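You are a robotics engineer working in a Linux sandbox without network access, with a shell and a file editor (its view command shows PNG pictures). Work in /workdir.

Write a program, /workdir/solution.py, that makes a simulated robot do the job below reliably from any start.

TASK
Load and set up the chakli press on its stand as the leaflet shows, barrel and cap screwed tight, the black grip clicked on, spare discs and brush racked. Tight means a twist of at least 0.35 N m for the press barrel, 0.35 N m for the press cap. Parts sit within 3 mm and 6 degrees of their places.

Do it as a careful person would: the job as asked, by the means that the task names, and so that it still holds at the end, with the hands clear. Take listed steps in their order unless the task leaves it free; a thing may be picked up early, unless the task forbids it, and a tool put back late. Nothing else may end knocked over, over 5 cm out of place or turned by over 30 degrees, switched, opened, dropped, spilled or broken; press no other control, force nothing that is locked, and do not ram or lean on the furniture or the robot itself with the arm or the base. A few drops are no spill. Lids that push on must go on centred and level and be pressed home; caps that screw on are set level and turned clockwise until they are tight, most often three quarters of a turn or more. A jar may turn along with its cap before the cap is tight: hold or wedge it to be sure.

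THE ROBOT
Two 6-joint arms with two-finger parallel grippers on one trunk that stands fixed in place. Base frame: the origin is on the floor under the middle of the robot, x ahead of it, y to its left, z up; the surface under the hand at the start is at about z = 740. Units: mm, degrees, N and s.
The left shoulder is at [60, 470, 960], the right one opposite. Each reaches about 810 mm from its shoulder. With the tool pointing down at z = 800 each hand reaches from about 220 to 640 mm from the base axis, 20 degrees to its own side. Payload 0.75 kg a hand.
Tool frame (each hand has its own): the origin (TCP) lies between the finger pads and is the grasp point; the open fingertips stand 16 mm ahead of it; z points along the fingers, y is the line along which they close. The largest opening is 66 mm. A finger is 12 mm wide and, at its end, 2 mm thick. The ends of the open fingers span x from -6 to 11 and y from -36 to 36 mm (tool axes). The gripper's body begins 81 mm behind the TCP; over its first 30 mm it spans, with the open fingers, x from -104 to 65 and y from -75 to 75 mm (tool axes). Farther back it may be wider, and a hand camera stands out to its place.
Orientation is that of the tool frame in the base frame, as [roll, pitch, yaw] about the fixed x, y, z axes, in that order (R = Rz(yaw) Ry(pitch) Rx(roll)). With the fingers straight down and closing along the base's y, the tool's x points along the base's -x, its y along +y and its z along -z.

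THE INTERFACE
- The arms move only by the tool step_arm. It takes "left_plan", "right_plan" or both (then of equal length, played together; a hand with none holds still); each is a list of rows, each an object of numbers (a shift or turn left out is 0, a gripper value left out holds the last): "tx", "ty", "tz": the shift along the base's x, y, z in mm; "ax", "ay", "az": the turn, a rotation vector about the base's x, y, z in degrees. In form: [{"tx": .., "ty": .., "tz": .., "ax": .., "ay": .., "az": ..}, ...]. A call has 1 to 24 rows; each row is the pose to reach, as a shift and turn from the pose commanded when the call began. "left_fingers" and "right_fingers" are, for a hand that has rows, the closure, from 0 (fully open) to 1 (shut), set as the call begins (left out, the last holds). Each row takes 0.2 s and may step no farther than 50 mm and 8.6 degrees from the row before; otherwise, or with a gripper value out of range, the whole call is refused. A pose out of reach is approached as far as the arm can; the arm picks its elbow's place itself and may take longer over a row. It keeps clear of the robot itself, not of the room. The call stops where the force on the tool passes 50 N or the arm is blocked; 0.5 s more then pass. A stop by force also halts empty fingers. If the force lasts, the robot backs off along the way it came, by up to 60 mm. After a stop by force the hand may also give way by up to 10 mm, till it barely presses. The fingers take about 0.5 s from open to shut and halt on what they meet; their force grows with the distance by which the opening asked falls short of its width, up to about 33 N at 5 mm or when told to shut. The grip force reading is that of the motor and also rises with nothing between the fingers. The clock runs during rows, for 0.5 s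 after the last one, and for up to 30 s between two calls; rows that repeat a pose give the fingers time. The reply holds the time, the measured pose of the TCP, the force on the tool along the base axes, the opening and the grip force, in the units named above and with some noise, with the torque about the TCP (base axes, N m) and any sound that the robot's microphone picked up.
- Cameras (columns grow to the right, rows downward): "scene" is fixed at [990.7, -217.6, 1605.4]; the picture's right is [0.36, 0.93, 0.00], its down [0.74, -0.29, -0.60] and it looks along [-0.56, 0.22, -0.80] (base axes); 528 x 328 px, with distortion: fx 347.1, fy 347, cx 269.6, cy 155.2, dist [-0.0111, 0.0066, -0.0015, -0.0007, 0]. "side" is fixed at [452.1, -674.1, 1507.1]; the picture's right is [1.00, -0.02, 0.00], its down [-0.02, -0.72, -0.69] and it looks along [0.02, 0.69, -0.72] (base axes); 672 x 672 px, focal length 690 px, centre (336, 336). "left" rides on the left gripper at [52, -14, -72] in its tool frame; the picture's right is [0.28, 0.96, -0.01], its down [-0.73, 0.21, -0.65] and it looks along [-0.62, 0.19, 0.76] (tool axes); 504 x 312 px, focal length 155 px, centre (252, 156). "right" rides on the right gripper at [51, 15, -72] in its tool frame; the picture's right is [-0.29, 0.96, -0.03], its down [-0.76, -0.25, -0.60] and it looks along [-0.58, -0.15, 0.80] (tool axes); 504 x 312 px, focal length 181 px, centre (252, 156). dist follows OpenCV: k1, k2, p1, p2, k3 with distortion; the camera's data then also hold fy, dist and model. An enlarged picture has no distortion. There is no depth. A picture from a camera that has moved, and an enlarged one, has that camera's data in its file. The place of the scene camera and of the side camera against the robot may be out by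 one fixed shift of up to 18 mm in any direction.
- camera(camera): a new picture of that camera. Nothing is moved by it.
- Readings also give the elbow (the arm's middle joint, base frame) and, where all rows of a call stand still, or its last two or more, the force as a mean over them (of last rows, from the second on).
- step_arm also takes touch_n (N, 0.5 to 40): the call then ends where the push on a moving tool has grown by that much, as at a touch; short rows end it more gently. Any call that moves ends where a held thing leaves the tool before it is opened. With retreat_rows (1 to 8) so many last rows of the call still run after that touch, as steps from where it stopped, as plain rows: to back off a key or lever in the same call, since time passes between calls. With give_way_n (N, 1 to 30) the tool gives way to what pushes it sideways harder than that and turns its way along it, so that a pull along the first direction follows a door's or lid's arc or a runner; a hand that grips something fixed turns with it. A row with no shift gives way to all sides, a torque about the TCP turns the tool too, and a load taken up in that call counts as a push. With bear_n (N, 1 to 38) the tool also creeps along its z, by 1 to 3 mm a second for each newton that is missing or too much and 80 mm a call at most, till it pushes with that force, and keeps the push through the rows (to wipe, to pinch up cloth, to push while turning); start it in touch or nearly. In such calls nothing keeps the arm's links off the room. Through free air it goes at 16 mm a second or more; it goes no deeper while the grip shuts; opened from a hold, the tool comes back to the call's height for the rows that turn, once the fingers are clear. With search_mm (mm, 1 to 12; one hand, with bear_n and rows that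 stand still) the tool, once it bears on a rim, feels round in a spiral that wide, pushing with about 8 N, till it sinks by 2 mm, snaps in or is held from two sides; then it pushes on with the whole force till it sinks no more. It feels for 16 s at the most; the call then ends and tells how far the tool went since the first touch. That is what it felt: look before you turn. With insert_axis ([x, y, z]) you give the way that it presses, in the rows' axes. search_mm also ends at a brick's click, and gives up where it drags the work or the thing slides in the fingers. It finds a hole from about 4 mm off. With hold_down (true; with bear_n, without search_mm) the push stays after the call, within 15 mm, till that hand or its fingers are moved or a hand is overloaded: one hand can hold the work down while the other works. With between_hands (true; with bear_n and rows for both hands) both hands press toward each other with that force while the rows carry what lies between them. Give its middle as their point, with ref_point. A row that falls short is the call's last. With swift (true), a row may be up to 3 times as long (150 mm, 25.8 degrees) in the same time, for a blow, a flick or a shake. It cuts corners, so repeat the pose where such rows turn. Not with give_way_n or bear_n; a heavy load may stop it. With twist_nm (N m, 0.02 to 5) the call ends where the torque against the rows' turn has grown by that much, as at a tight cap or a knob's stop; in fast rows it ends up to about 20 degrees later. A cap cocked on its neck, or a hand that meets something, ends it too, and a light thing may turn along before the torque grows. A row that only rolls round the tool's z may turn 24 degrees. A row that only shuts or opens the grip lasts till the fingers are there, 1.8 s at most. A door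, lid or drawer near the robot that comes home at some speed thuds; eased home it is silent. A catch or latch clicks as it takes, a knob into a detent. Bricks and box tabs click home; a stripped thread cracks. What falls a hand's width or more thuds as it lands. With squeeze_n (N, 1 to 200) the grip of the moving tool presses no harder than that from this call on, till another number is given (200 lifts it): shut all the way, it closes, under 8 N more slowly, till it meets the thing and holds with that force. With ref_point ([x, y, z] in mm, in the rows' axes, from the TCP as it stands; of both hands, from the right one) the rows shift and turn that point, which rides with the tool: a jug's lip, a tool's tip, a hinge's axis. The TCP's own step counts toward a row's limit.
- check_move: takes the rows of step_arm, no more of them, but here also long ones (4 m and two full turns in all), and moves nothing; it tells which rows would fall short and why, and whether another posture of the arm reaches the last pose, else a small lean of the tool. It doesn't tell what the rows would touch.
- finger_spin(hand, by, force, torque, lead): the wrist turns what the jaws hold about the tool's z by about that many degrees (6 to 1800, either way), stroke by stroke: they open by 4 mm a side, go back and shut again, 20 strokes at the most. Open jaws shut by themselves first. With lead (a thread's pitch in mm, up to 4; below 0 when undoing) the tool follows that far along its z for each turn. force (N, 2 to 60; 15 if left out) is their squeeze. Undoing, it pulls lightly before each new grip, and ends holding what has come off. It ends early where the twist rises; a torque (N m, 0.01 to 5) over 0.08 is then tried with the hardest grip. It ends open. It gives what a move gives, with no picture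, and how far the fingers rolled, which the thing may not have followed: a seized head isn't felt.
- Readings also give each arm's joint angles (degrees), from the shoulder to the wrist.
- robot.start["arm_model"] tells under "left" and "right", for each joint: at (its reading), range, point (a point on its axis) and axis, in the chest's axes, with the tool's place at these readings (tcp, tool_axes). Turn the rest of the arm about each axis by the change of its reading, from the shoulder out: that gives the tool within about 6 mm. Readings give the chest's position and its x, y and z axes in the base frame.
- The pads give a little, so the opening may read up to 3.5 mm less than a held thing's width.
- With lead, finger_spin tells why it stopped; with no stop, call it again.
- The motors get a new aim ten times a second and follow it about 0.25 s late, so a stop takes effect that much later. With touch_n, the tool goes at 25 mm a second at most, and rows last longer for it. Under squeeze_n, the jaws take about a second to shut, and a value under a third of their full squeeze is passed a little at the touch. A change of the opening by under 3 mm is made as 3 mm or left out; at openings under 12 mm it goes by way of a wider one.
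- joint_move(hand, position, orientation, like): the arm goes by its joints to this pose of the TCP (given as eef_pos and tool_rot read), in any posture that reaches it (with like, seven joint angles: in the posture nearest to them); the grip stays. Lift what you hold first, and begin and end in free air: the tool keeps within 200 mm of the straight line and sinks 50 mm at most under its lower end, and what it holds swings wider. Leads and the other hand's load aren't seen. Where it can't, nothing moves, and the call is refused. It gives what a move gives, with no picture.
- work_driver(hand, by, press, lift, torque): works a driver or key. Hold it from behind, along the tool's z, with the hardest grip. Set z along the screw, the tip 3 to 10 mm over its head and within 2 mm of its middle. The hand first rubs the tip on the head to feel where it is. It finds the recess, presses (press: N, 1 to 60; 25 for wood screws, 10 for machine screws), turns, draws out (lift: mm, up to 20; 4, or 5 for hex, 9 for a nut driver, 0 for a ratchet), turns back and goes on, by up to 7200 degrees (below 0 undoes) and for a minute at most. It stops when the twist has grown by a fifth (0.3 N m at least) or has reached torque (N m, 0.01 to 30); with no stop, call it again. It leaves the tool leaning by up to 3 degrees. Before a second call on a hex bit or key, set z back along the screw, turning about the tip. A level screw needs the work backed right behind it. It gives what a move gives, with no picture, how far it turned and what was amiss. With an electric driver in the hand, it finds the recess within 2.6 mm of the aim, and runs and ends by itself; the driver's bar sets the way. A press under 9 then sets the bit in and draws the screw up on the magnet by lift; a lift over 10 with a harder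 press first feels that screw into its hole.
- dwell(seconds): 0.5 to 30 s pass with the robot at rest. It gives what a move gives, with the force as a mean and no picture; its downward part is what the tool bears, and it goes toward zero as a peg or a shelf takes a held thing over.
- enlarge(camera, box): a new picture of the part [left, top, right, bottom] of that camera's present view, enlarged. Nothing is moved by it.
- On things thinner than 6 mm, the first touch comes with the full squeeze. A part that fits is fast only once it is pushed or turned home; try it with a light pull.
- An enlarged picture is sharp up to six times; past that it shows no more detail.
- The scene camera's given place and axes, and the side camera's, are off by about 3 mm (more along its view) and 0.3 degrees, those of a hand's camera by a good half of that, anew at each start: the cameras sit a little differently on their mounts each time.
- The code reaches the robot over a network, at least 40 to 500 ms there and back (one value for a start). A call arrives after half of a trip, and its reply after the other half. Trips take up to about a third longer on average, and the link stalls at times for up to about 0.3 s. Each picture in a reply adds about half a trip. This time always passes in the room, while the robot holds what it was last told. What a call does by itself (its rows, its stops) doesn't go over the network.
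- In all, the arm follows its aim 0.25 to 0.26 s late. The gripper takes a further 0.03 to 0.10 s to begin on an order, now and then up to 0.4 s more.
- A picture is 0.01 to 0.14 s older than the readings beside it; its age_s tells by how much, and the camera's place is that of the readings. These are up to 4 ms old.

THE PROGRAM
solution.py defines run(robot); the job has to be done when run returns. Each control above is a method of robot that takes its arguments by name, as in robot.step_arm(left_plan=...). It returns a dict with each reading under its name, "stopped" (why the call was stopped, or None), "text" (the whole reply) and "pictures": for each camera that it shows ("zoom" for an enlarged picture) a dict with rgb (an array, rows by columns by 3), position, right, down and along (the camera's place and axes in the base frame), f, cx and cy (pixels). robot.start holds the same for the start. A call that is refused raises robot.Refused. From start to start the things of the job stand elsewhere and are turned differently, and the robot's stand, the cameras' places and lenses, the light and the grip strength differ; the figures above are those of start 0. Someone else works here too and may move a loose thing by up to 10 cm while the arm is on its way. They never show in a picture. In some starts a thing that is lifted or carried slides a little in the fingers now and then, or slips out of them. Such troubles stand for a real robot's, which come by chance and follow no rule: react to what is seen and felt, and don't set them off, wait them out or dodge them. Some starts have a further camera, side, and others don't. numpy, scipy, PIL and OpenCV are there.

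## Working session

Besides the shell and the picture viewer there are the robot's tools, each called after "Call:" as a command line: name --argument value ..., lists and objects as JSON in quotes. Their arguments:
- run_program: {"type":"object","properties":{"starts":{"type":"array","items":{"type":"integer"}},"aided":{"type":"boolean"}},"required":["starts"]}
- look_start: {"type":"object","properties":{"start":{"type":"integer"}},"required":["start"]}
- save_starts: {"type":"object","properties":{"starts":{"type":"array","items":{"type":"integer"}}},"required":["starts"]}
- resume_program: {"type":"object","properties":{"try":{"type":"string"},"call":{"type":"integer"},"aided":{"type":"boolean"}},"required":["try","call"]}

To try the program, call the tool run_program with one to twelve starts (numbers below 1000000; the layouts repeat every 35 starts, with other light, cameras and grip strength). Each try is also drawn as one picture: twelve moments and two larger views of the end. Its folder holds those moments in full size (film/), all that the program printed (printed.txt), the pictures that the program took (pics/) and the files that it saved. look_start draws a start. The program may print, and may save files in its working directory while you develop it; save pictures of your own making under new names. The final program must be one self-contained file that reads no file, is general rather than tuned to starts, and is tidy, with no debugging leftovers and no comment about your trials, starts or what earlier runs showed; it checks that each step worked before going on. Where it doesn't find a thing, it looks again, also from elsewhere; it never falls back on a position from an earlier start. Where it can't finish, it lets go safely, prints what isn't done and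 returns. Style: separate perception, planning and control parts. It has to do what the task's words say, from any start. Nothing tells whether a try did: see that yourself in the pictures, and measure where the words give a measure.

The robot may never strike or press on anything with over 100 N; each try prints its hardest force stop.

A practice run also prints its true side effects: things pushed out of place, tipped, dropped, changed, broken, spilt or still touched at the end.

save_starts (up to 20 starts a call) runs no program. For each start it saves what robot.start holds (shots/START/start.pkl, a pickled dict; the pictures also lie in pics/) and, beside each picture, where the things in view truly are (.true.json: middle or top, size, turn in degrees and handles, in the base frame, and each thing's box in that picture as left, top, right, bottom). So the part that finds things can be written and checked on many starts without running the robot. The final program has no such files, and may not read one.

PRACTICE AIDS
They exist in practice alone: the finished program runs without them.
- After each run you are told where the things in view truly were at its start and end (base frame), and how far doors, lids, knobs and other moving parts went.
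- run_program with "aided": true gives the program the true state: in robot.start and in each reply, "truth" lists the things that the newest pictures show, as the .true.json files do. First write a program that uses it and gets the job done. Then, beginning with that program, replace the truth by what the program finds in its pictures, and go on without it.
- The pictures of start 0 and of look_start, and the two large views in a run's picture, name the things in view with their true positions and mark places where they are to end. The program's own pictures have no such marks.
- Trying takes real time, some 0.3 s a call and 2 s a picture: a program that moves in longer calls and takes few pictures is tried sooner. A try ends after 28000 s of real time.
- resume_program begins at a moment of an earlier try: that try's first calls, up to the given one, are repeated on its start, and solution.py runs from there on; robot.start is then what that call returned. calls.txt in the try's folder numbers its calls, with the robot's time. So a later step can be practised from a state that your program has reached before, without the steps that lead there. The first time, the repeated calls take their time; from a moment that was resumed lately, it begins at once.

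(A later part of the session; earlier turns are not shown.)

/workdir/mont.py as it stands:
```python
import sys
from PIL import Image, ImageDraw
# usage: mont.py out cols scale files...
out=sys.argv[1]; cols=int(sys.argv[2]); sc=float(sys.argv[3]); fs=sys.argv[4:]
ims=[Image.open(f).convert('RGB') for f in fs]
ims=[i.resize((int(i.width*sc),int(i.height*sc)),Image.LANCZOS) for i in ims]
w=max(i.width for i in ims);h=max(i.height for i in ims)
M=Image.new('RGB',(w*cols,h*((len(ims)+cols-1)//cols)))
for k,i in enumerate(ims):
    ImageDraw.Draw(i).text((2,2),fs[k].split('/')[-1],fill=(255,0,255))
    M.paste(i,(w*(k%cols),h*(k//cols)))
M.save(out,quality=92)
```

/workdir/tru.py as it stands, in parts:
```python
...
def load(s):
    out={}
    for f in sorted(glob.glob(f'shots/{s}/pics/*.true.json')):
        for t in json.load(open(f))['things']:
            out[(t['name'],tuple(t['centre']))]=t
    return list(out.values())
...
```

```bash
cd /workdir && cat src/e_calibration.py src/g_control.py
```

```text
# ============================================================================ perception: calibration

TABLE_ROUGHLY = 740.0
FREE = np.array([30.0, 30, 30, 6, 6, 6])


def grid(x0, x1, y0, y1, step):
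    x, y = np.meshgrid(np.arange(x0, x1 + 1e-6, step), np.arange(y0, y1 + 1e-6, step), indexing="ij")
    return np.stack([x, y, 0 * x], axis=-1)


def fit_in_view(view, shape, pose, sigmas, reach, blockers=(), tries=4):
    """The best fit of a shape to one picture, within `reach` mm of a pose. Returns the pose and the fit."""
    back = inverse(view.pose)
    sight = Sight(view, shape, lambda x: back @ nudged(pose, x), [(s, back @ p, 0.8) for s, p in blockers])
    starts = [np.zeros(3)] + (likely_shifts(view, shape, pose, reach, tries) if reach > 3 else [])
    rounds = [r for r in (9, 5) if r < reach / 2] + [3, 1.5, 1]
    fits = [fit_edges([sight], sigmas, rounds, np.r_[start, 0, 0, 0] * (np.array(sigmas) > 0)) for start in starts]
    best = max(fits, key=lambda fit: fit.score * min(1, fit.counts[0] / (0.7 * fits[0].counts[0] + 1)))
    return nudged(pose, best.unknowns), best


def spot_stand(view):
    """Look for the stand in a picture whose camera is only roughly known. Returns its pose and the fit."""
    shape = stand_shape()
    spots = grid(300, 680, -260, 260, 7) + Z * (TABLE_ROUGHLY + STAND_HEIGHT)
    guesses = []
    for scale in (0.95, 1.05):
        sparse = shape.scaled(scale).thinned(220)
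        for yaw in range(0, 360, 6):
            scores = vote([view], sparse, turn(Z * yaw), spots, 7, tile=600)
            guesses += [(score, shift(spots[r, c]) @ turn(Z * yaw)) for score, r, c in summits(scores, 3, 1)]
    guesses.sort(key=lambda guess: -guess[0])
    return max((fit_in_view(view, shape, pose, FREE, 20, tries=0) for _, pose in guesses[:14]),
               key=lambda found: found[1].score * min(1, found[1].counts[0] / 300))


def fit_mount(views, mount):
    """From pictures of the fingers: by how much the camera sits otherwise than told, and how sure that is."""
    def place(x):
        return inverse(nudged(mount, x))
    sights = []
    for view in map(copy.copy, views):
        fingers, view.blockers = view.blockers[0][0], []
        sights.append(Sight(view, fingers, place))
    sigmas = np.repeat([1.7, 0.2], 3)
    starts = [(0, 0), (2, -1), (-2, -1), (0, 1.5), (0, -3)]
    return max((fit_edges(sights, sigmas, [4, 2.5, 1.5, 1], [x, y, 0, 0, 0, 0]) for x, y in starts),
               key=lambda fit: fit.score)


def whitening(covariance, floor):
    return np.linalg.inv(np.linalg.cholesky(covariance + np.diag(floor) ** 2))


class Calibration:
    """Finds both arms' joint offsets and camera mounts, and the stand's pose and scale, from views of the stand."""

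    def __init__(self, arms):
        self.arms = arms
        self.told_mounts = [arm.mount for arm in arms]
        self.mount_priors = [(np.zeros(6), np.diag(np.repeat([1 / 1.7, 1 / 0.2], 3)))] * len(arms)
        self.sightings = []     # (arm number, joint readings, the stand in the camera's frame, its whitening)
        self.unknowns = np.zeros(5 + 12 * len(arms))
        self.first_stand = self.stand = None
        self.scale = 1.0

    def add_fingers(self, arm, views):
        number = self.arms.index(arm)
        fit = fit_mount(views, self.told_mounts[number])
        say("fingers", arm.name, fit.score, fit.unknowns)  # DEV
        if fit.score > 0.6:
            self.mount_priors[number] = fit.unknowns, whitening(fit.covariance, [0.25, 0.2, 0.5, 0.1, 0.1, 0.1])
            arm.mount = nudged(self.told_mounts[number], fit.unknowns)
        return fit.score > 0.6

    def add_stand(self, arm, view):
        """Use a picture of the stand, if it shows well in it."""
        if self.stand is None:
            pose, fit = spot_stand(view)
        else:
            pose, fit = fit_in_view(view, stand_shape().scaled(self.scale), self.stand, FREE, 40, tries=5)
        say("stand view", arm.name, fit.score, fit.counts, fit.unknowns)  # DEV
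        if fit.score < 0.5 or fit.counts[0] < 200:
            return False
        if self.stand is None:
            self.first_stand = shift(pose[:3, 3]) @ turn(Z * heading(pose[:, 0]))
        seen = inverse(view.pose) @ pose
        seen[:3, 3] /= self.scale
        to_camera = np.kron(np.eye(2), view.pose[:3, :3].T)
        weights = whitening(to_camera @ fit.covariance @ to_camera.T * 2, np.repeat([0.25, 0.08], 3))
        self.sightings.append((self.arms.index(arm), view.joints, seen, weights))
        self.solve()
        return True

    def unpack(self, x):
        per_arm = x[5:].reshape(-1, 2, 6)
        mounts = [nudged(told, errors[1]) for told, errors in zip(self.told_mounts, per_arm)]
        return nudged(self.first_stand, np.r_[x[:3], 0, 0, x[3]]), 1 + x[4] / 100, per_arm, mounts

    def misses(self, x):
        stand, scale, per_arm, mounts = self.unpack(x)
        misses = [[x[4] / 5, (stand[2, 3] - STAND_HEIGHT - TABLE_ROUGHLY) / 10]]
        for (offsets, mount_error), (mean, weights) in zip(per_arm, self.mount_priors):
            misses += [offsets / [1.5, 1, 1, 4, 2, 4], weights @ (mount_error - mean)]
        for number, joints, seen, weights in self.sightings:
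            expected = inverse(self.arms[number].chain.pose(joints + per_arm[number, 0]) @ mounts[number]) @ stand
            expected[:3, 3] /= scale
            misses.append(weights @ difference(expected, seen))
        return np.concatenate(misses)

    def solve(self):
        self.unknowns = least_squares(self.misses, self.unknowns, loss="soft_l1", f_scale=2.5, ftol=1e-3).x
        self.stand, self.scale, per_arm, mounts = self.unpack(self.unknowns)
        for arm, errors, mount in zip(self.arms, per_arm, mounts):
            arm.offsets, arm.mount = errors[0], mount


# ============================================================================ control

ROW_TIME = 0.2
ROW_KEYS = ("tx", "ty", "tz", "ax", "ay", "az")
STIFFNESS = np.array([0.6, 1.5, 1.5, 0.2, 0.5, 0.1])    # N m for each degree that a joint trails its command


class Lag:
    """Learns how far each joint stays behind its command: by its load and by the way that it last turned."""

    def __init__(self):
        # per joint: constant, times load, times direction, times direction and load
        self.terms = np.array([[0, 0, 0.25, 0], [0, -0.12, 0.1, 0.07], [0, -0.11, 0.3, 0.06],
                               [0, 0, 0.3, 0], [0, 0, 0.6, 0], [0, 0, 0.45, 0]], float)
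        self.spread = np.array([np.diag([0.15, s, 0.15, s]) ** 2 for s in (0, 0.04, 0.04, 0.6, 0.4, 0.5)])

    @staticmethod
    def features(load, direction):
        return np.stack([np.ones_like(load), load, direction, direction * np.abs(load)], axis=-1)

    def predict(self, load, direction):
        return (self.features(load, direction) * self.terms).sum(axis=-1)

    def learn(self, load, direction, lag, joints):
        for j in joints:
            f = self.features(load, direction)[j]
            self.spread[j] += np.diag([0.025, 0, 0.025, 0]) ** 2
            gain = self.spread[j] @ f / (f @ self.spread[j] @ f + 0.05 ** 2)
            self.terms[j] += gain * (lag[j] - f @ self.terms[j])
            self.spread[j] -= np.outer(gain, f @ self.spread[j])


class Arm:
    """One arm with its gripper and camera. Postures and poses are the true ones, as far as calibration knows."""

    def __init__(self, robot, name):
        self.robot, self.name = robot, name
        self.chain = Chain(robot.start["arm_model"][name], robot.start[f"{name}_eef_pos"])
        self.side = np.sign(self.chain.shoulder[1])
        self.offsets = np.zeros(6)
        self.read(robot.start)
        self.mount = inverse(self.pose) @ View(robot.start["pictures"][name]).pose
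        self.command = self.measured
        self.command_known = False
        self.direction = np.zeros(6)
        self.lag = Lag()
        self.held = None        # (part, its pose in the tool's frame)

    def read(self, reply):
        def value(key):
            return np.array(reply[f"{self.name}_{key}"], float)
        q = value("joint angles")[JOINTS] * self.chain.signs
        roll, pitch, yaw = value("tool_rot")
        pose = shift(value("eef_pos")) @ turn(Z * yaw) @ turn(Y * pitch) @ turn(X * roll)
        miss = np.r_[difference(pose, self.chain.pose(q)), np.zeros(6)]
        weights = np.repeat([0.4, 1, 1], [3, 3, 6])
        slopes = np.r_[self.chain.jacobian(q), np.eye(6)] * weights[:, None]
        self.measured = q + np.linalg.lstsq(slopes, miss * weights, rcond=None)[0]
        self.gap, self.force, self.torque = float(value("finger_gap")), value("ft_force"), value("ft_torque")

    @property
    def q(self):
        return self.measured + self.offsets

    @property
    def pose(self):
        return self.chain.pose(self.q)

    def call(self, control, **arguments):
        reply = getattr(self.robot, control)(**arguments)
        self.read(reply)
        return reply

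    def send(self, commands, **options):
        """Run one row for each commanded posture."""
        for batch in np.array_split(commands, -(-len(commands) // 24)):
            start = self.chain.pose(self.command)
            rows = [dict(zip(ROW_KEYS, difference(pose, start).round(3).tolist())) for pose in self.chain.pose(batch)]
            reply = self.call("step_arm", **{f"{self.name}_plan": rows}, **options)
            self.command = batch[-1]
            if reply["stopped"]:
                self.forget_command()
                break
        return reply

    def forget_command(self):
        """After the robot has set the command by itself, take it to be where the arm rests."""
        self.direction = np.zeros(6)
        self.command = self.commands_for(self.q, self.direction)
        self.command_known = False

    def commands_for(self, postures, directions):
        return postures - self.offsets + self.lag.predict(self.chain.weight_torques(postures), directions)

    def follow(self, path, speed, rest=1, learn=True, **options):
        """Move through postures that lie close together, easing in and out."""
        before = self.q
        postures = timed(self.chain, np.vstack([before, path]), speed)
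        directions = []
        for step in np.diff(np.vstack([before, postures]), axis=0):
            self.direction = np.where(np.abs(step) > 0.04 / len(postures), np.sign(step), self.direction)
            directions.append(self.direction)
        commands = self.commands_for(postures, np.array(directions))
        reply = self.send(short_steps(self.chain, [self.command, *commands, *[commands[-1]] * rest]), **options)
        note("lag", self.name, self.q, self.direction, self.command - self.measured, postures[-1], self.q - before, speed, self.command_known and learn)  # DEV
        if np.abs(self.q - postures[-1]).max() > 1.5:
            self.command_known = False
        if learn and self.command_known:
            moved = np.flatnonzero((self.q - before) * self.direction > 0.08)
            self.lag.learn(self.chain.weight_torques(self.q), self.direction, self.command - self.measured, moved)
        return reply

    def jump(self, q):
        """Go to a posture in free air by the joints, which also tells where the command stands."""
        self.direction = np.sign(q - self.q)
        command = self.commands_for(q, self.direction)
        m = self.chain.pose(command)
        angles = np.degrees([np.arctan2(m[2, 1], m[2, 2]), -np.arcsin(m[2, 0]), np.arctan2(m[1, 0], m[0, 0])])
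        like = np.insert(command * self.chain.signs, 2, 0)
        reply = self.call("joint_move", hand=self.name, position=m[:3, 3].tolist(), orientation=angles.tolist(),
                          like=like.tolist())
        self.command, self.command_known = command, not reply["stopped"]

    def line_to(self, pose, speed, **options):
        return self.follow(straight(self.chain, self.pose, pose), speed, **options)

    def set_gap(self, gap, rows=2, **options):
        closure = float(np.clip(1 - gap / WIDEST, 0, 1))
        return self.send(np.tile(self.command, (rows, 1)), **{f"{self.name}_fingers": closure}, **options)


def straight(chain, start, end):
    """Postures along the straight way between two poses."""
    six = difference(end, start)
    count = int(max(length(six[:3]) / 8, length(six[3:]) / 4)) + 1
    return chain.solve(chain.within_reach([nudged(start, six * (i + 1) / count) for i in range(count)], 18))


def row_lengths(chain, postures, longest, widest):
    """The steps between postures, counted in rows of the given length (mm) and turn (degrees)."""
    poses = chain.pose(postures)
    steps = np.array([difference(b, a) for a, b in zip(poses, poses[1:])])
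    return np.maximum(np.linalg.norm(steps[:, :3], axis=1) / longest, np.linalg.norm(steps[:, 3:], axis=1) / widest)


def timed(chain, path, speed):
    """One posture for each row along a path, at this speed (mm/s) between a slow start and a slow end."""
    lengths = row_lengths(chain, path, speed * ROW_TIME, min(7.0, speed / 8))
    marks = np.r_[0, np.cumsum(np.maximum(lengths, np.abs(np.diff(path, axis=0)).max(axis=1) / 10) + 1e-9)]
    rows = np.arange(int(marks[-1] + min(2.2, 2.5 * marks[-1])) + 1)
    pace = np.minimum(1, np.minimum((rows + 1) / 2, (rows[::-1] + 0.5) / 3.2))
    return np.array([np.interp(np.cumsum(pace) / pace.sum() * marks[-1], marks, joint) for joint in path.T]).T


def short_steps(chain, commands):
    """The commands after the first, with more put in where a row would step too far."""
    commands = np.array(commands)
    counts = row_lengths(chain, commands, 48, 8.3).astype(int) + 1
    return np.vstack([np.linspace(a, b, n + 1)[1:] for a, b, n in zip(commands, commands[1:], counts)])
```

```bash
cd /workdir && cat build.py devhead.py devtail.py dev.py tru.py && cat exp/e5.py
```

```text
"""build.py [exp/eN.py | final]"""
import sys,glob,re
a=sys.argv[1] if len(sys.argv)>1 else ''
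src=''.join(open(f).read() for f in sorted(glob.glob('/workdir/src/[a-z]_*.py')))
if a=='final': out=''.join(l for l in src.splitlines(True) if not l.rstrip().endswith('# DEV'))
else: out=open('/workdir/devhead.py').read()+src+('\n'+open(a).read() if a else '')+open('/workdir/devtail.py').read()
compile(out,'solution.py','exec'); open('/workdir/solution.py','w').write(out); print(len(out.splitlines()),'lines')
import os
os.environ['OPENBLAS_NUM_THREADS']='1'; os.environ['OMP_NUM_THREADS']='1'

# ---- development wrapper
import pickle as _pk, time as _tm, traceback as _tb
np.set_printoptions(precision=2,suppress=True,linewidth=200)
class _Rec:
    def __init__(s,robot):
        s._r=robot; s.start=robot.start; s.Refused=robot.Refused; s.f=open('log.pkl','wb'); s.n=0; s.clock=0; s.truth={}; s.last=robot.start
        s.t=open('log.txt','w'); s.put('start',{},robot.start)
    def put(s,n,k,r):
        r=dict(r)
        if r.get('pictures'): r['pictures']={c:{**p,'rgb':cv2.imencode('.png',np.ascontiguousarray(p['rgb']),[16,1])[1].tobytes()} for c,p in r['pictures'].items()}
        _pk.dump((n,k,r),s.f); s.f.flush()
    def __getattr__(s,n):
        def f(**k):
            s.n+=1
            try: r=getattr(s._r,n)(**k)
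            except s.Refused as e:
                s.put(n,k,{'refused':str(e)}); say('REFUSED',n,str(e)[:200]); raise
            s.put(n,k,r); s.clock=r.get('clock',s.clock); s.last=r
            if r.get('stopped'): say('STOPPED',n,r['stopped'])
            for l in r.get('text','').split('\n'):
                if any(w in l.lower() for w in ('sound','heard','thud','click','crack')): say('SOUND',l[:200])
            return r
        return f
def note(kind,*a): _pk.dump(('note',kind,a),REC.f)
def say(*a): print(f'[{REC.n} {REC.clock:.0f}s cpu{_tm.process_time():.0f}]',*[round(float(x),2) if isinstance(x,(float,np.floating)) else x for x in a],file=REC.t,flush=True)
def show(tag,contours,text=''):
    v=contours[0].view; im=v.rgb.copy()
    for c in contours:
        for u,s in zip(c.pixels,c.support()): cv2.circle(im,tuple((u*16).astype(int)),12,(0,255,0) if s>.4 else (255,0,255),-1,cv2.LINE_AA,4)
    cv2.putText(im,f'{REC.n} {tag} {text}',(3,14),0,.45,(0,255,255),1); os.makedirs('ov',exist_ok=True)
    cv2.imwrite(f'ov/{REC.n:04d}_{tag.replace(" ","_")}.jpg',im[...,::-1],[1,85])
_run=run
def run(robot):
    global REC
    cv2.setNumThreads(1)
    REC=_Rec(robot)
    try: _run(REC)
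    except Exception:
        say(_tb.format_exc()); print('CRASH',_tb.format_exc()[-300:])
    import resource
    say('END mem',resource.getrusage(0).ru_maxrss//1024)
import os
os.environ['OPENBLAS_NUM_THREADS']='1'
import glob,pickle,json,time
for _f in sorted(glob.glob('/workdir/src/[a-y]_*.py')): exec(compile(open(_f).read(),_f,'exec'))
np.set_printoptions(precision=2,suppress=True,linewidth=170)
from scipy.spatial.transform import Rotation as Rot
def rpose(r,h):
    P=shift(r[h+'_eef_pos']); P[:3,:3]=Rot.from_euler('xyz',r[h+'_tool_rot'],degrees=True).as_matrix(); return P
def draw(view,contours,sc=1,text=''):
    im=cv2.resize(view.rgb,None,fx=sc,fy=sc,interpolation=cv2.INTER_CUBIC)
    for c in contours:
        for u,s in zip(c.pixels,c.support()):
            cv2.circle(im,tuple((((u+.5)*sc-.5)*16).astype(int)),12,(0,255,0) if s>.4 else (255,0,255),-1,cv2.LINE_AA,4)
    cv2.putText(im,text,(3,14),0,.45,(0,255,255),1)
    return im
def sheet(ims,cols,name='v/a.jpg',size=None):
    if size: ims=[cv2.resize(i,None,fx=min(size[0]/i.shape[1],size[1]/i.shape[0]),fy=min(size[0]/i.shape[1],size[1]/i.shape[0]),interpolation=cv2.INTER_AREA) for i in ims]
    h=max(i.shape[0] for i in ims);w=max(i.shape[1] for i in ims)
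    M=np.zeros((h*((len(ims)+cols-1)//cols),w*cols,3),np.uint8)
    for k,i in enumerate(ims): M[h*(k//cols):h*(k//cols)+i.shape[0],w*(k%cols):w*(k%cols)+i.shape[1]]=i
    cv2.imwrite('/workdir/'+name,M[...,::-1],[1,90])
def S(s): return np.diag([s,s,s,1.])
def note(*a): pass
def say(*a): print(*[round(float(x),2) if isinstance(x,(float,np.floating)) else x for x in a])
def show(*a): pass
def readlog(run,pics=True):
    if not os.path.isdir(run): run=glob.glob(f'/workdir/runs/{run}')[0]
    f=open(run+'/log.pkl','rb')
    while True:
        try: n,k,r=pickle.load(f)
        except Exception: return
        if n!='note' and pics:
            for p in (r.get('pictures') or {}).values(): p['rgb']=cv2.imdecode(np.frombuffer(p['rgb'],np.uint8),1)
        yield n,k,r
def plot(series,title='',size=(480,330),lines=False,xl=None,yl=None):
    im=np.full((size[1],size[0],3),255,np.uint8); A=np.vstack([np.c_[x,y] for x,y in series]); lo,hi=A.min(0),A.max(0)
    if xl: lo[0],hi[0]=xl
    if yl: lo[1],hi[1]=yl
    f=lambda p:(np.array([30,size[1]-18])+(np.array(p)-lo)/(hi-lo+1e-9)*[size[0]-40,-size[1]+30]).astype(int)
    for a in (0,1):
        r=(hi[a]-lo[a])/5+1e-9; st=10**np.floor(np.log10(r)); st*=5 if r/st>5 else 2 if r/st>2 else 1
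        for t in np.arange(np.ceil(lo[a]/st),hi[a]/st)*st:
            p,q=lo.copy(),hi.copy(); p[a]=q[a]=t; cv2.line(im,f(p),f(q),(220,220,220) if abs(t)>1e-9 else (120,120,120)); cv2.putText(im,f'{t:.3g}',f(p)+([-8,13] if a==0 else [-29,3]),0,.33,(0,0,0))
    for (x,y),c in zip(series,itertools.cycle([(220,0,0),(0,0,220),(0,160,0),(200,120,0),(160,0,160),(0,160,160)])):
        P=f(np.c_[x,y])
        for p in P: cv2.circle(im,p,1,c,-1)
        if lines: cv2.polylines(im,[P.astype(np.int32)],False,c)
    cv2.putText(im,title,(40,14),0,.45,(0,0,0)); return im
class Stub: pass
def views009(run):
    V=[];tag=None
    for n,k,r in readlog(run):
        if n=='start': rb=Stub(); rb.start=r; A={h:Arm(rb,h) for h in('left','right')}
        if n=='note' and k!='lag': tag=k
        if n!='note' and 'left_eef_pos' in r: last=r
        if n=='enlarge':
            a=A[k['camera']]; a.read(last); v=View(r['pictures']['zoom']); v.arm=a; v.joints=a.measured; v.gap=a.gap; v.tag=tag; V.append(v)
    return A,V,rb.start
def seat(v):
    a=v.arm; v.pose=a.chain.pose(v.joints+a.offsets)@a.mount; v.blockers=[(fingers_shape(round(v.gap)),inverse(a.mount),1.0)]; return v
def cal009(s):
    A,V,st=views009(f'009_start{s}'); stand,scale,c=pickle.load(open(f'/workdir/runs/009_start{s}/cal.pkl','rb'))
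    for h,a in A.items(): a.offsets,a.mount=c[h]
    return A,[seat(v) for v in V],stand,scale
S009=[1,2,8,10,13,15,17,19,21,22,25,32]
import json,glob,sys,pickle,os
import numpy as np
def load(s):
    out={}
    for f in sorted(glob.glob(f'shots/{s}/pics/*.true.json')):
        for t in json.load(open(f))['things']:
            out[(t['name'],tuple(t['centre']))]=t
    return list(out.values())
if __name__=='__main__':
    S=sorted(int(x) for x in os.listdir('shots'))
    names=sorted({t['name'] for s in S for t in load(s)})
    print(names)
    for n in sys.argv[1:]:
        print(n)
        for s in S:
            for t in load(s):
                if t['name']==n: print(s,*[int(v) for v in t['centre']],'|',*[int(v) for v in t['size']],'|',t['yaw'],t['tilt'],t['foot_top_z'])
DOWN=turn(Y*180)
def tool(p,yaw,lean=0): return shift(p)@turn(Z*yaw)@turn(-Y*lean)@DOWN
def jgo(a,P,speed=220):
    q=a.chain.solve(a.chain.within_reach(P)); a.follow(np.linspace(a.q,q,20)[1:],speed)
def zoom(a,k=2.2,ang=11):
    v=View(a.robot.start['pictures'][a.name]); u=v.project(a.mount[:3,:3].T@turn(-Y*ang)[:3,2]*100); h=v.size/2/k; u=np.clip(u,h,v.size-h)
    a.robot.enlarge(camera=a.name,box=[int(x) for x in np.r_[u-h,u+h]])
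def pol(a,r,az,z): return np.r_[a.chain.shoulder[:2]+r*turn(-Z*az*a.side)[:2,0],z]
def run(robot):
    A=[Arm(robot,h) for h in ('left','right')]; rng=np.random.default_rng(1)
    t=[t for t in robot.start['truth'] if t['name']=='press stand'][0]; c=np.array(t['centre'])
    def park(a): a.jump(a.chain.solve(tool(pol(a,300,-20,1000),20*a.side)))
    for a in A: park(a)
    for cam in ('scene','side'):
        if cam in robot.start['pictures']: robot.camera(camera=cam)
    for a in A:
        for i,az in enumerate((-5,20,45,65)):
            for r,lean in ((270,0),(400,0),(510,4))[::1-2*(i%2)]:
                if az==65: r,lean={270:(410,0),400:(520,4),510:(560,15)}[r]; az_=60
                else: az_=az
                jgo(a,tool(pol(a,r,az_,1040),-az_*a.side,lean)); note('survey',a.name); zoom(a)
        d=c-a.chain.shoulder; az=heading(d); r=np.hypot(*d[:2])
        for yaw,lean,dist in ((0,0,190),(80,0,170),(155,0,170),(0,25,150),(-80,0,170),(-155,0,170)):
            for extra in range(0,50,3):
                R=turn(Z*az)@turn(-Y*(lean+extra))@turn(Z*yaw)@DOWN
                P=shift(c)@R@shift(-(a.mount[:3,3]+turn(-Y*14)[:3,2]*(dist+72)))
                if a.chain.strain(a.chain.solve(P))<2.5: jgo(a,P); note('calib',a.name); zoom(a,2,14); break
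        jgo(a,tool(pol(a,450,10,900),-10*a.side))
        note('fingers',a.name); zoom(a,2.5,28); a.set_gap(20); note('fingers',a.name); zoom(a,4,28); a.set_gap(66)
        for k in range(4):
            az=rng.uniform(0,40); P=tool(pol(a,rng.uniform(400,590),az,870),-az*a.side,rng.uniform(10,25)*(k%2))@turn(Z*rng.uniform(-90,90)); P=a.chain.within_reach(P,42)
            jgo(a,shift(Z*70)@P)
            for h,sp in ((25,80),(10,25),(3,15),(0,10),(-8,15)): a.line_to(shift(Z*h)@P,sp); say('err',h,difference(a.pose,shift(Z*h)@P))
            for j in range(3): a.line_to(shift(Z*h)@P,10); say('again',difference(a.pose,shift(Z*h)@P))
            for j in range(3):
                for h2 in (h+4,h): a.line_to(shift(Z*h2)@P,15); say('peck',h2,difference(a.pose,shift(Z*h2)@P))
            a.line_to(shift(Z*40)@P,60); say('up',difference(a.pose,shift(Z*40)@P))
        park(a)
```

```bash
cd /workdir && cat exp/g2.py; ls shots | head -50; ls runs; ls v | head -50
```

```text
import sys; sys.path.insert(0,'/workdir')
from dev import *
ims=[]
for s in S009:
    A,V,stand,scale=cal009(s); top=stand[2,3]-26*scale+12
    G=grid(220,760,-600,600,2.5)[::-1,::-1]+Z*top; acc=np.zeros(G.shape);w=np.zeros(G.shape[:2])+1e-6
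    SV=[v for v in V if v.tag=='survey']
    for v in SV:
        u=v.project(carry(inverse(v.pose),G)).astype(np.float32); m=cv2.remap((~v.blocked()).astype(np.float32),u,None,0); acc+=cv2.remap(cv2.blur(v.rgb,(2,2)),u,None,1,borderMode=1)*m[...,None]; w+=m
    im=(acc/w[...,None]).astype(np.uint8); out=[]
    for side in (1,-1):
        sh=Shape(5).prism(rectangle(-155,155,-120,120,-12),12); vs=[v for v in SV if v.arm.side==side]
        sp=grid(340,560,stand[1,3]+side*280-90,stand[1,3]+side*280+90,8)+Z*top; gs=[]
        for yaw in range(-24,25,3):
            sc=vote(vs,sh.thinned(150),turn(Z*yaw),sp,14,900); gs+=[(a,shift(sp[r,c])@turn(Z*yaw)) for a,r,c in summits(sc,2,1)]
        gs.sort(key=lambda g:-g[0]); F=[]
        for _,P in gs[:4]:
            pl=lambda x,P=P:nudged(P,[*x[:3],0,0,x[3]])@np.diag([1+x[4],1+x[5],1+x[6],1])
            f=fit_edges([Sight(v,sh,lambda x,b=inverse(v.pose):b@pl(x)) for v in vs],[20,20,3,5,.1,.1,.1],[20,12,6,3,2]); F.append((f.score,pl(f.unknowns),f))
        sc,P,f=max(F,key=lambda f:f[0]); out+=[round(sc,2),(1+f.unknowns[4:])*[310,240,12],round(f.unknowns[2],1),round(heading(P[:,0]))]
        c=carry(P,rectangle(-155,155,-120,120,0)); cv2.polylines(im,[np.c_[(600-c[:,1])/2.5,(760-c[:,0])/2.5].astype(np.int32)],True,(0,255,0))
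    print(s,round(scale,3),*out); ims.append(im)
sheet(ims,3)
0
1
10
11
12
13
14
15
17
18
19
2
20
21
22
23
24
25
26
27
28
29
3
30
31
32
33
34
35
36
37
38
4
5
6
7
8
9
003_start0
004_start17
005_start12
005_start29
005_start3
006_start20
006_start6
007_start4
007_start8
008_start4
008_start8
009_start1
009_start10
009_start13
009_start15
009_start17
009_start19
009_start2
009_start21
009_start22
009_start25
009_start32
009_start8
a.jpg
a.png
b.jpg
side0.jpg
side1.jpg
side2.jpg
```

View /workdir/start0/pics/000_side.png

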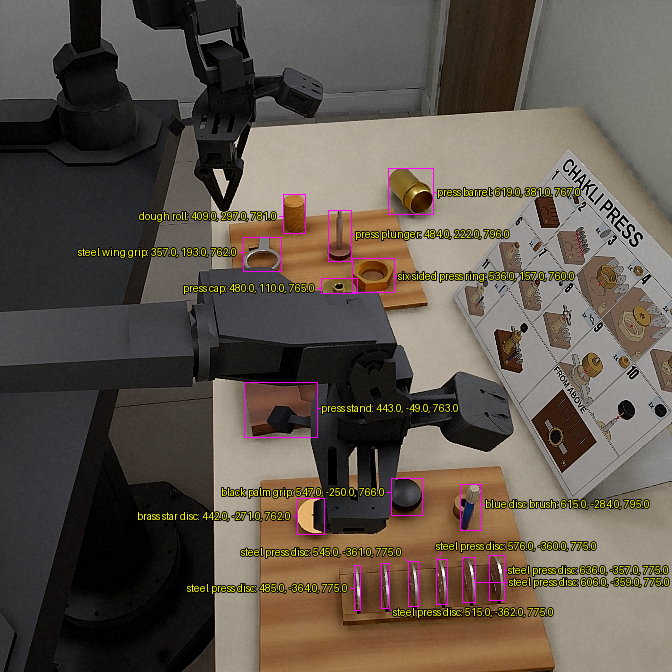

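```bash
cd /workdir && python - <<'E'
import tru,os,numpy as np
S=sorted(int(x) for x in os.listdir('shots'))
short={'press stand':'stand','six sided press ring':'ring','brass star disc':'star','press barrel':'barrel','dough roll':'dough','press plunger':'plung','steel wing grip':'wing','press cap':'cap','black palm grip':'grip','blue disc brush':'brush'}
print(tru.load(0)[0])
for s in S:
    if s>34: continue
    T=tru.load(s); o=[]
    for n,k in short.items():
        for t in T:
            if t['name']==n: o.append(f"{k}({t['centre'][0]:.0f},{t['centre'][1]:.0f}"+(f" y{t['yaw']:.0f}" if k=='stand' else '')+(f" t{t['tilt']:.0f}" if t['tilt']>3 else '')+")")
    D=sorted([t['centre'] for t in T if t['name']=='steel press disc'])
    print(s,*o,'discs',len(D),[int(v) for v in D[0][:2]],[int(v) for v in D[-1][:2]])
E
ls runs/003_start0 runs/003_start0/pics | head -40; ls pics
```

```text
{'name': 'press stand', 'centre': [443.0, -49.0, 763.0], 'size': [202.0, 151.0, 46.0], 'yaw': 11.0, 'tilt': 0, 'foot_top_z': [740.0, 786.0], 'box': [244, 382, 317, 437]}
0 stand(443,-49 y11) ring(536,157) star(442,-271) barrel(619,381 t86) dough(409,297) plung(484,222) wing(357,193) cap(480,110) grip(547,-250) brush(615,-284) discs 6 [485, -364] [636, -357]
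1 stand(453,-44 y162) ring(510,106 t14) star(324,-244) barrel(568,298 t86) dough(460,347) plung(492,221) wing(355,243) cap(453,152) grip(398,-222) brush(500,-255) discs 6 [354, -343] [510, -352]
2 stand(503,11 y-75) ring(534,209) star(390,-221) barrel(551,358 t86) dough(452,305) plung(427,474 t102) wing(335,267) cap(420,217) grip(347,-54) brush(543,-181) discs 6 [439, -303] [586, -286]
3 stand(385,-17 y145) ring(554,180) star(351,-212) barrel(548,356 t90) dough(415,273) plung(540,246) wing(346,270) cap(450,199) grip(415,-241) brush(505,-258) discs 6 [371, -306] [519, -338]
4 stand(505,-22 y87) ring(521,173) star(385,-220) barrel(523,358 t84) dough(586,341) plung(595,267) wing(341,281) cap(442,208) grip(457,-215) brush(551,-249) discs 6 [422, -311] [566, -317]
5 stand(441,119 y-5) ring(535,309) star(378,-132) barrel(511,481 t86) dough(306,470) plung(553,421) wing(336,375) cap(445,264) grip(456,-94) brush(537,-125) discs 6 [429, -222] [579, -202]
6 stand(453,-16 y174) ring(521,161) star(385,-252) barrel(591,293 t74) dough(335,320) plung(464,294) wing(352,227) cap(437,157) grip(459,-225) brush(564,-247) discs 6 [429, -342] [580, -341]
7 stand(449,-83 y-69) ring(536,89) star(368,-339) barrel(476,232 t86) dough(327,289) plung(471,289) wing(344,199) cap(422,130) grip(443,-314) brush(531,-296) discs 6 [415, -423] [557, -404]
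8 stand(430,-9 y97) ring(545,168) star(437,-213) barrel(511,281 t86) dough(358,338) plung(427,146) wing(377,237) cap(467,197) grip(493,-195) brush(588,-190) discs 6 [486, -306] [640, -288]
9 stand(503,5 y-88) ring(544,168) star(403,-248) barrel(594,359 t77) dough(433,315) plung(599,276) wing(339,230) cap(471,178) grip(487,-214) brush(584,-225) discs 6 [436, -322] [612, -297]
10 stand(455,82 y-103) ring(496,260) star(303,-171) barrel(447,403 t86) dough(335,225) plung(342,552 t102) wing(308,340) cap(381,261) grip(399,-163) brush(451,-151) discs 6 [350, -258] [494, -249]
11 stand(460,-78 y-95) ring(502,93) star(317,-290) barrel(560,283 t85) dough(283,75) plung(417,198) wing(338,190) cap(428,115) grip(396,-284) brush(486,-320) discs 6 [350, -385] [496, -389]
12 stand(391,-2 y-15) ring(515,289) star(331,-221) barrel(482,381 t86) dough(576,410) plung(393,421) wing(327,306) cap(454,230) grip(408,-184) brush(473,-211) discs 6 [375, -305] [518, -286]
13 stand(421,-86 y-7) ring(516,109) star(297,-347) barrel(512,190 t86) dough(326,71) plung(349,310) wing(317,200) cap(418,111) grip(374,-340) brush(446,-344) discs 6 [320, -444] [484, -437]
14 stand(510,1 y-83) ring(575,251) star(332,-185) barrel(616,337 t86) dough(506,411) plung(496,319) wing(379,316) cap(482,231) grip(377,17) brush(493,-200) discs 6 [374, -279] [521, -278]
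15 stand(555,-115 y-1) ring(583,154) star(394,-311) barrel(574,311 t86) dough(382,312) plung(650,292) wing(379,199) cap(568,18) grip(471,-303) brush(570,-284) discs 6 [427, -414] [618, -360]
17 stand(448,-31 y104) ring(534,193) star(381,-225) barrel(504,329 t84) dough(632,345 t90) plung(436,320) wing(334,224) cap(450,151) grip(453,-210) brush(541,-243) discs 6 [412, -315] [561, -322]
18 stand(479,46 y160) ring(582,254) star(411,-152) barrel(579,421 t86) dough(470,299) plung(365,411) wing(376,308) cap(479,206) grip(514,-144) brush(588,-175) discs 6 [455, -244] [610, -245]
19 stand(455,-23 y4) ring(490,113) star(345,-231) barrel(511,308 t86) dough(370,396) plung(402,318) wing(329,280) cap(443,194) grip(423,-228) brush(526,-202) discs 6 [400, -317] [555, -296]
20 stand(502,-1 y-101) ring(548,229) star(342,-179) barrel(564,405 t75) dough(425,324) plung(500,282) wing(342,274) cap(467,194) grip(434,-205) brush(504,-204) discs 6 [373, -282] [527, -298]
21 stand(498,115 y-102) ring(519,302) star(370,-139) barrel(560,404 t86) dough(415,362) plung(474,410) wing(320,366) cap(416,297) grip(448,-135) brush(540,-91) discs 6 [398, -228] [589, -180]
22 stand(412,-26 y-44) ring(537,141) star(395,-265) barrel(590,370 t76) dough(478,412 t90) plung(434,249) wing(355,235) cap(462,171) grip(465,-271) brush(570,-243) discs 6 [417, -340] [597, -333]
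23 stand(525,-94 y-174) ring(566,129) star(405,-290) barrel(631,282 t80) dough(466,309) plung(549,328) wing(361,231) cap(510,37) grip(495,-316) brush(576,-337) discs 6 [432, -389] [582, -417]
24 stand(466,-42 y-11) ring(522,180) star(378,-224) barrel(512,353 t83) dough(437,339) plung(478,244) wing(336,244) cap(428,177) grip(436,-239) brush(518,-248) discs 6 [402, -321] [542, -341]
25 stand(559,-128 y-92) ring(608,156) star(414,-305) barrel(598,280 t86) dough(499,172) plung(431,280) wing(412,163) cap(524,113) grip(392,-148) brush(582,-362) discs 6 [436, -409] [586, -434]
26 stand(420,21 y-92) ring(505,178) star(356,-164) barrel(349,411 t101) dough(486,237) plung(333,166) wing(322,274) cap(395,196) grip(450,-183) brush(516,-179) discs 6 [389, -266] [541, -284]
27 stand(405,-21 y176) ring(513,197) star(358,-224) barrel(522,285 t86) dough(391,328) plung(315,354) wing(325,257) cap(441,163) grip(456,-217) brush(517,-251) discs 6 [393, -313] [534, -322]
28 stand(411,-86 y55) ring(541,122) star(352,-293) barrel(577,321 t76) dough(465,193) plung(357,322) wing(340,184) cap(442,112) grip(447,-294) brush(497,-294) discs 6 [373, -373] [539, -380]
29 stand(404,16 y32) ring(546,175) star(352,-247) barrel(445,382 t81) dough(511,360) plung(564,256) wing(392,273) cap(458,188) grip(407,-259) brush(516,-256) discs 6 [368, -339] [507, -368]
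30 stand(420,96 y-137) ring(520,267) star(355,-145) barrel(518,371 t86) dough(566,482) plung(474,440) wing(345,353) cap(422,257) grip(444,-118) brush(508,-132) discs 6 [389, -230] [528, -240]
31 stand(424,-123 y-2) ring(516,102) star(312,-281) barrel(514,275 t86) dough(309,71) plung(399,271) wing(329,185) cap(423,103) grip(424,-269) brush(493,-285) discs 6 [348, -374] [504, -382]
32 stand(455,1 y-97) ring(539,158) star(301,-221) barrel(517,341 t86) dough(418,318) plung(432,382) wing(335,271 t4) cap(414,199) grip(412,-214) brush(478,-214) discs 6 [319, -315] [500, -332]
33 stand(377,43 y-4) ring(544,175) star(333,-175) barrel(588,404 t105) dough(278,199) plung(540,261) wing(362,322) cap(451,236) grip(415,-193) brush(494,-176) discs 6 [384, -268] [534, -254]
34 stand(516,7 y-2) ring(574,155) star(350,-244) barrel(394,145 t86) dough(571,272) plung(550,331) wing(392,257) cap(488,169) grip(418,-122) brush(510,-228) discs 6 [393, -342] [548, -333]
runs/003_start0:
calls.txt
film
film.png
pics
printed.txt
solution.py

runs/003_start0/pics:
000_left.json
000_left.png
000_right.json
000_right.png
000_scene.json
000_scene.png
000_side.json
000_side.png
001_zoom.json
001_zoom.png
002_zoom.json
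002_zoom.png
003_zoom.json
003_zoom.png
004_zoom.json
004_zoom.png
005_zoom.json
005_zoom.png
006_zoom.json
006_zoom.png
007_zoom.json
007_zoom.png
008_zoom.json
008_zoom.png
```

```bash
cd /workdir && python mont.py v/a.png 4 0.45 runs/003_start0/pics/00[1-8]_zoom.png; ls runs/004_start17/pics runs/005_start3/pics | head -80 | tr '\n' ' '
```

```text
runs/004_start17/pics: 000_left.json 000_left.png 000_right.json 000_right.png 000_scene.json 000_scene.png 000_side.json 000_side.png 002_zoom.json 002_zoom.png 003_zoom.json 003_zoom.png 004_zoom.json 004_zoom.png 005_zoom.json 005_zoom.png 006_zoom.json 006_zoom.png 007_zoom.json 007_zoom.png 009_side.json 009_side.png 010_zoom.json 010_zoom.png 011_zoom.json 011_zoom.png 012_zoom.json 012_zoom.png 013_zoom.json 013_zoom.png 014_zoom.json 014_zoom.png 015_zoom.json 015_zoom.png 016_zoom.json 016_zoom.png 017_zoom.json 017_zoom.png 018_zoom.json 018_zoom.png 019_zoom.json 019_zoom.png 020_zoom.json 020_zoom.png  runs/005_start3/pics: 000_left.json 000_left.png 000_right.json 000_right.png 000_scene.json 000_scene.png 000_side.json 000_side.png 005_scene.json 005_scene.png 006_zoom.json 006_zoom.png 007_side.json 007_side.png 008_zoom.json 008_zoom.png 012_zoom.json 012_zoom.png 014_zoom.json 014_zoom.png 016_zoom.json 016_zoom.png 019_zoom.json 019_zoom.png 021_zoom.json 021_zoom.png 024_zoom.json 024_zoom.png 026_zoom.json 026_zoom.png 029_zoom.json 029_zoom.png 031_zoom.json 
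```

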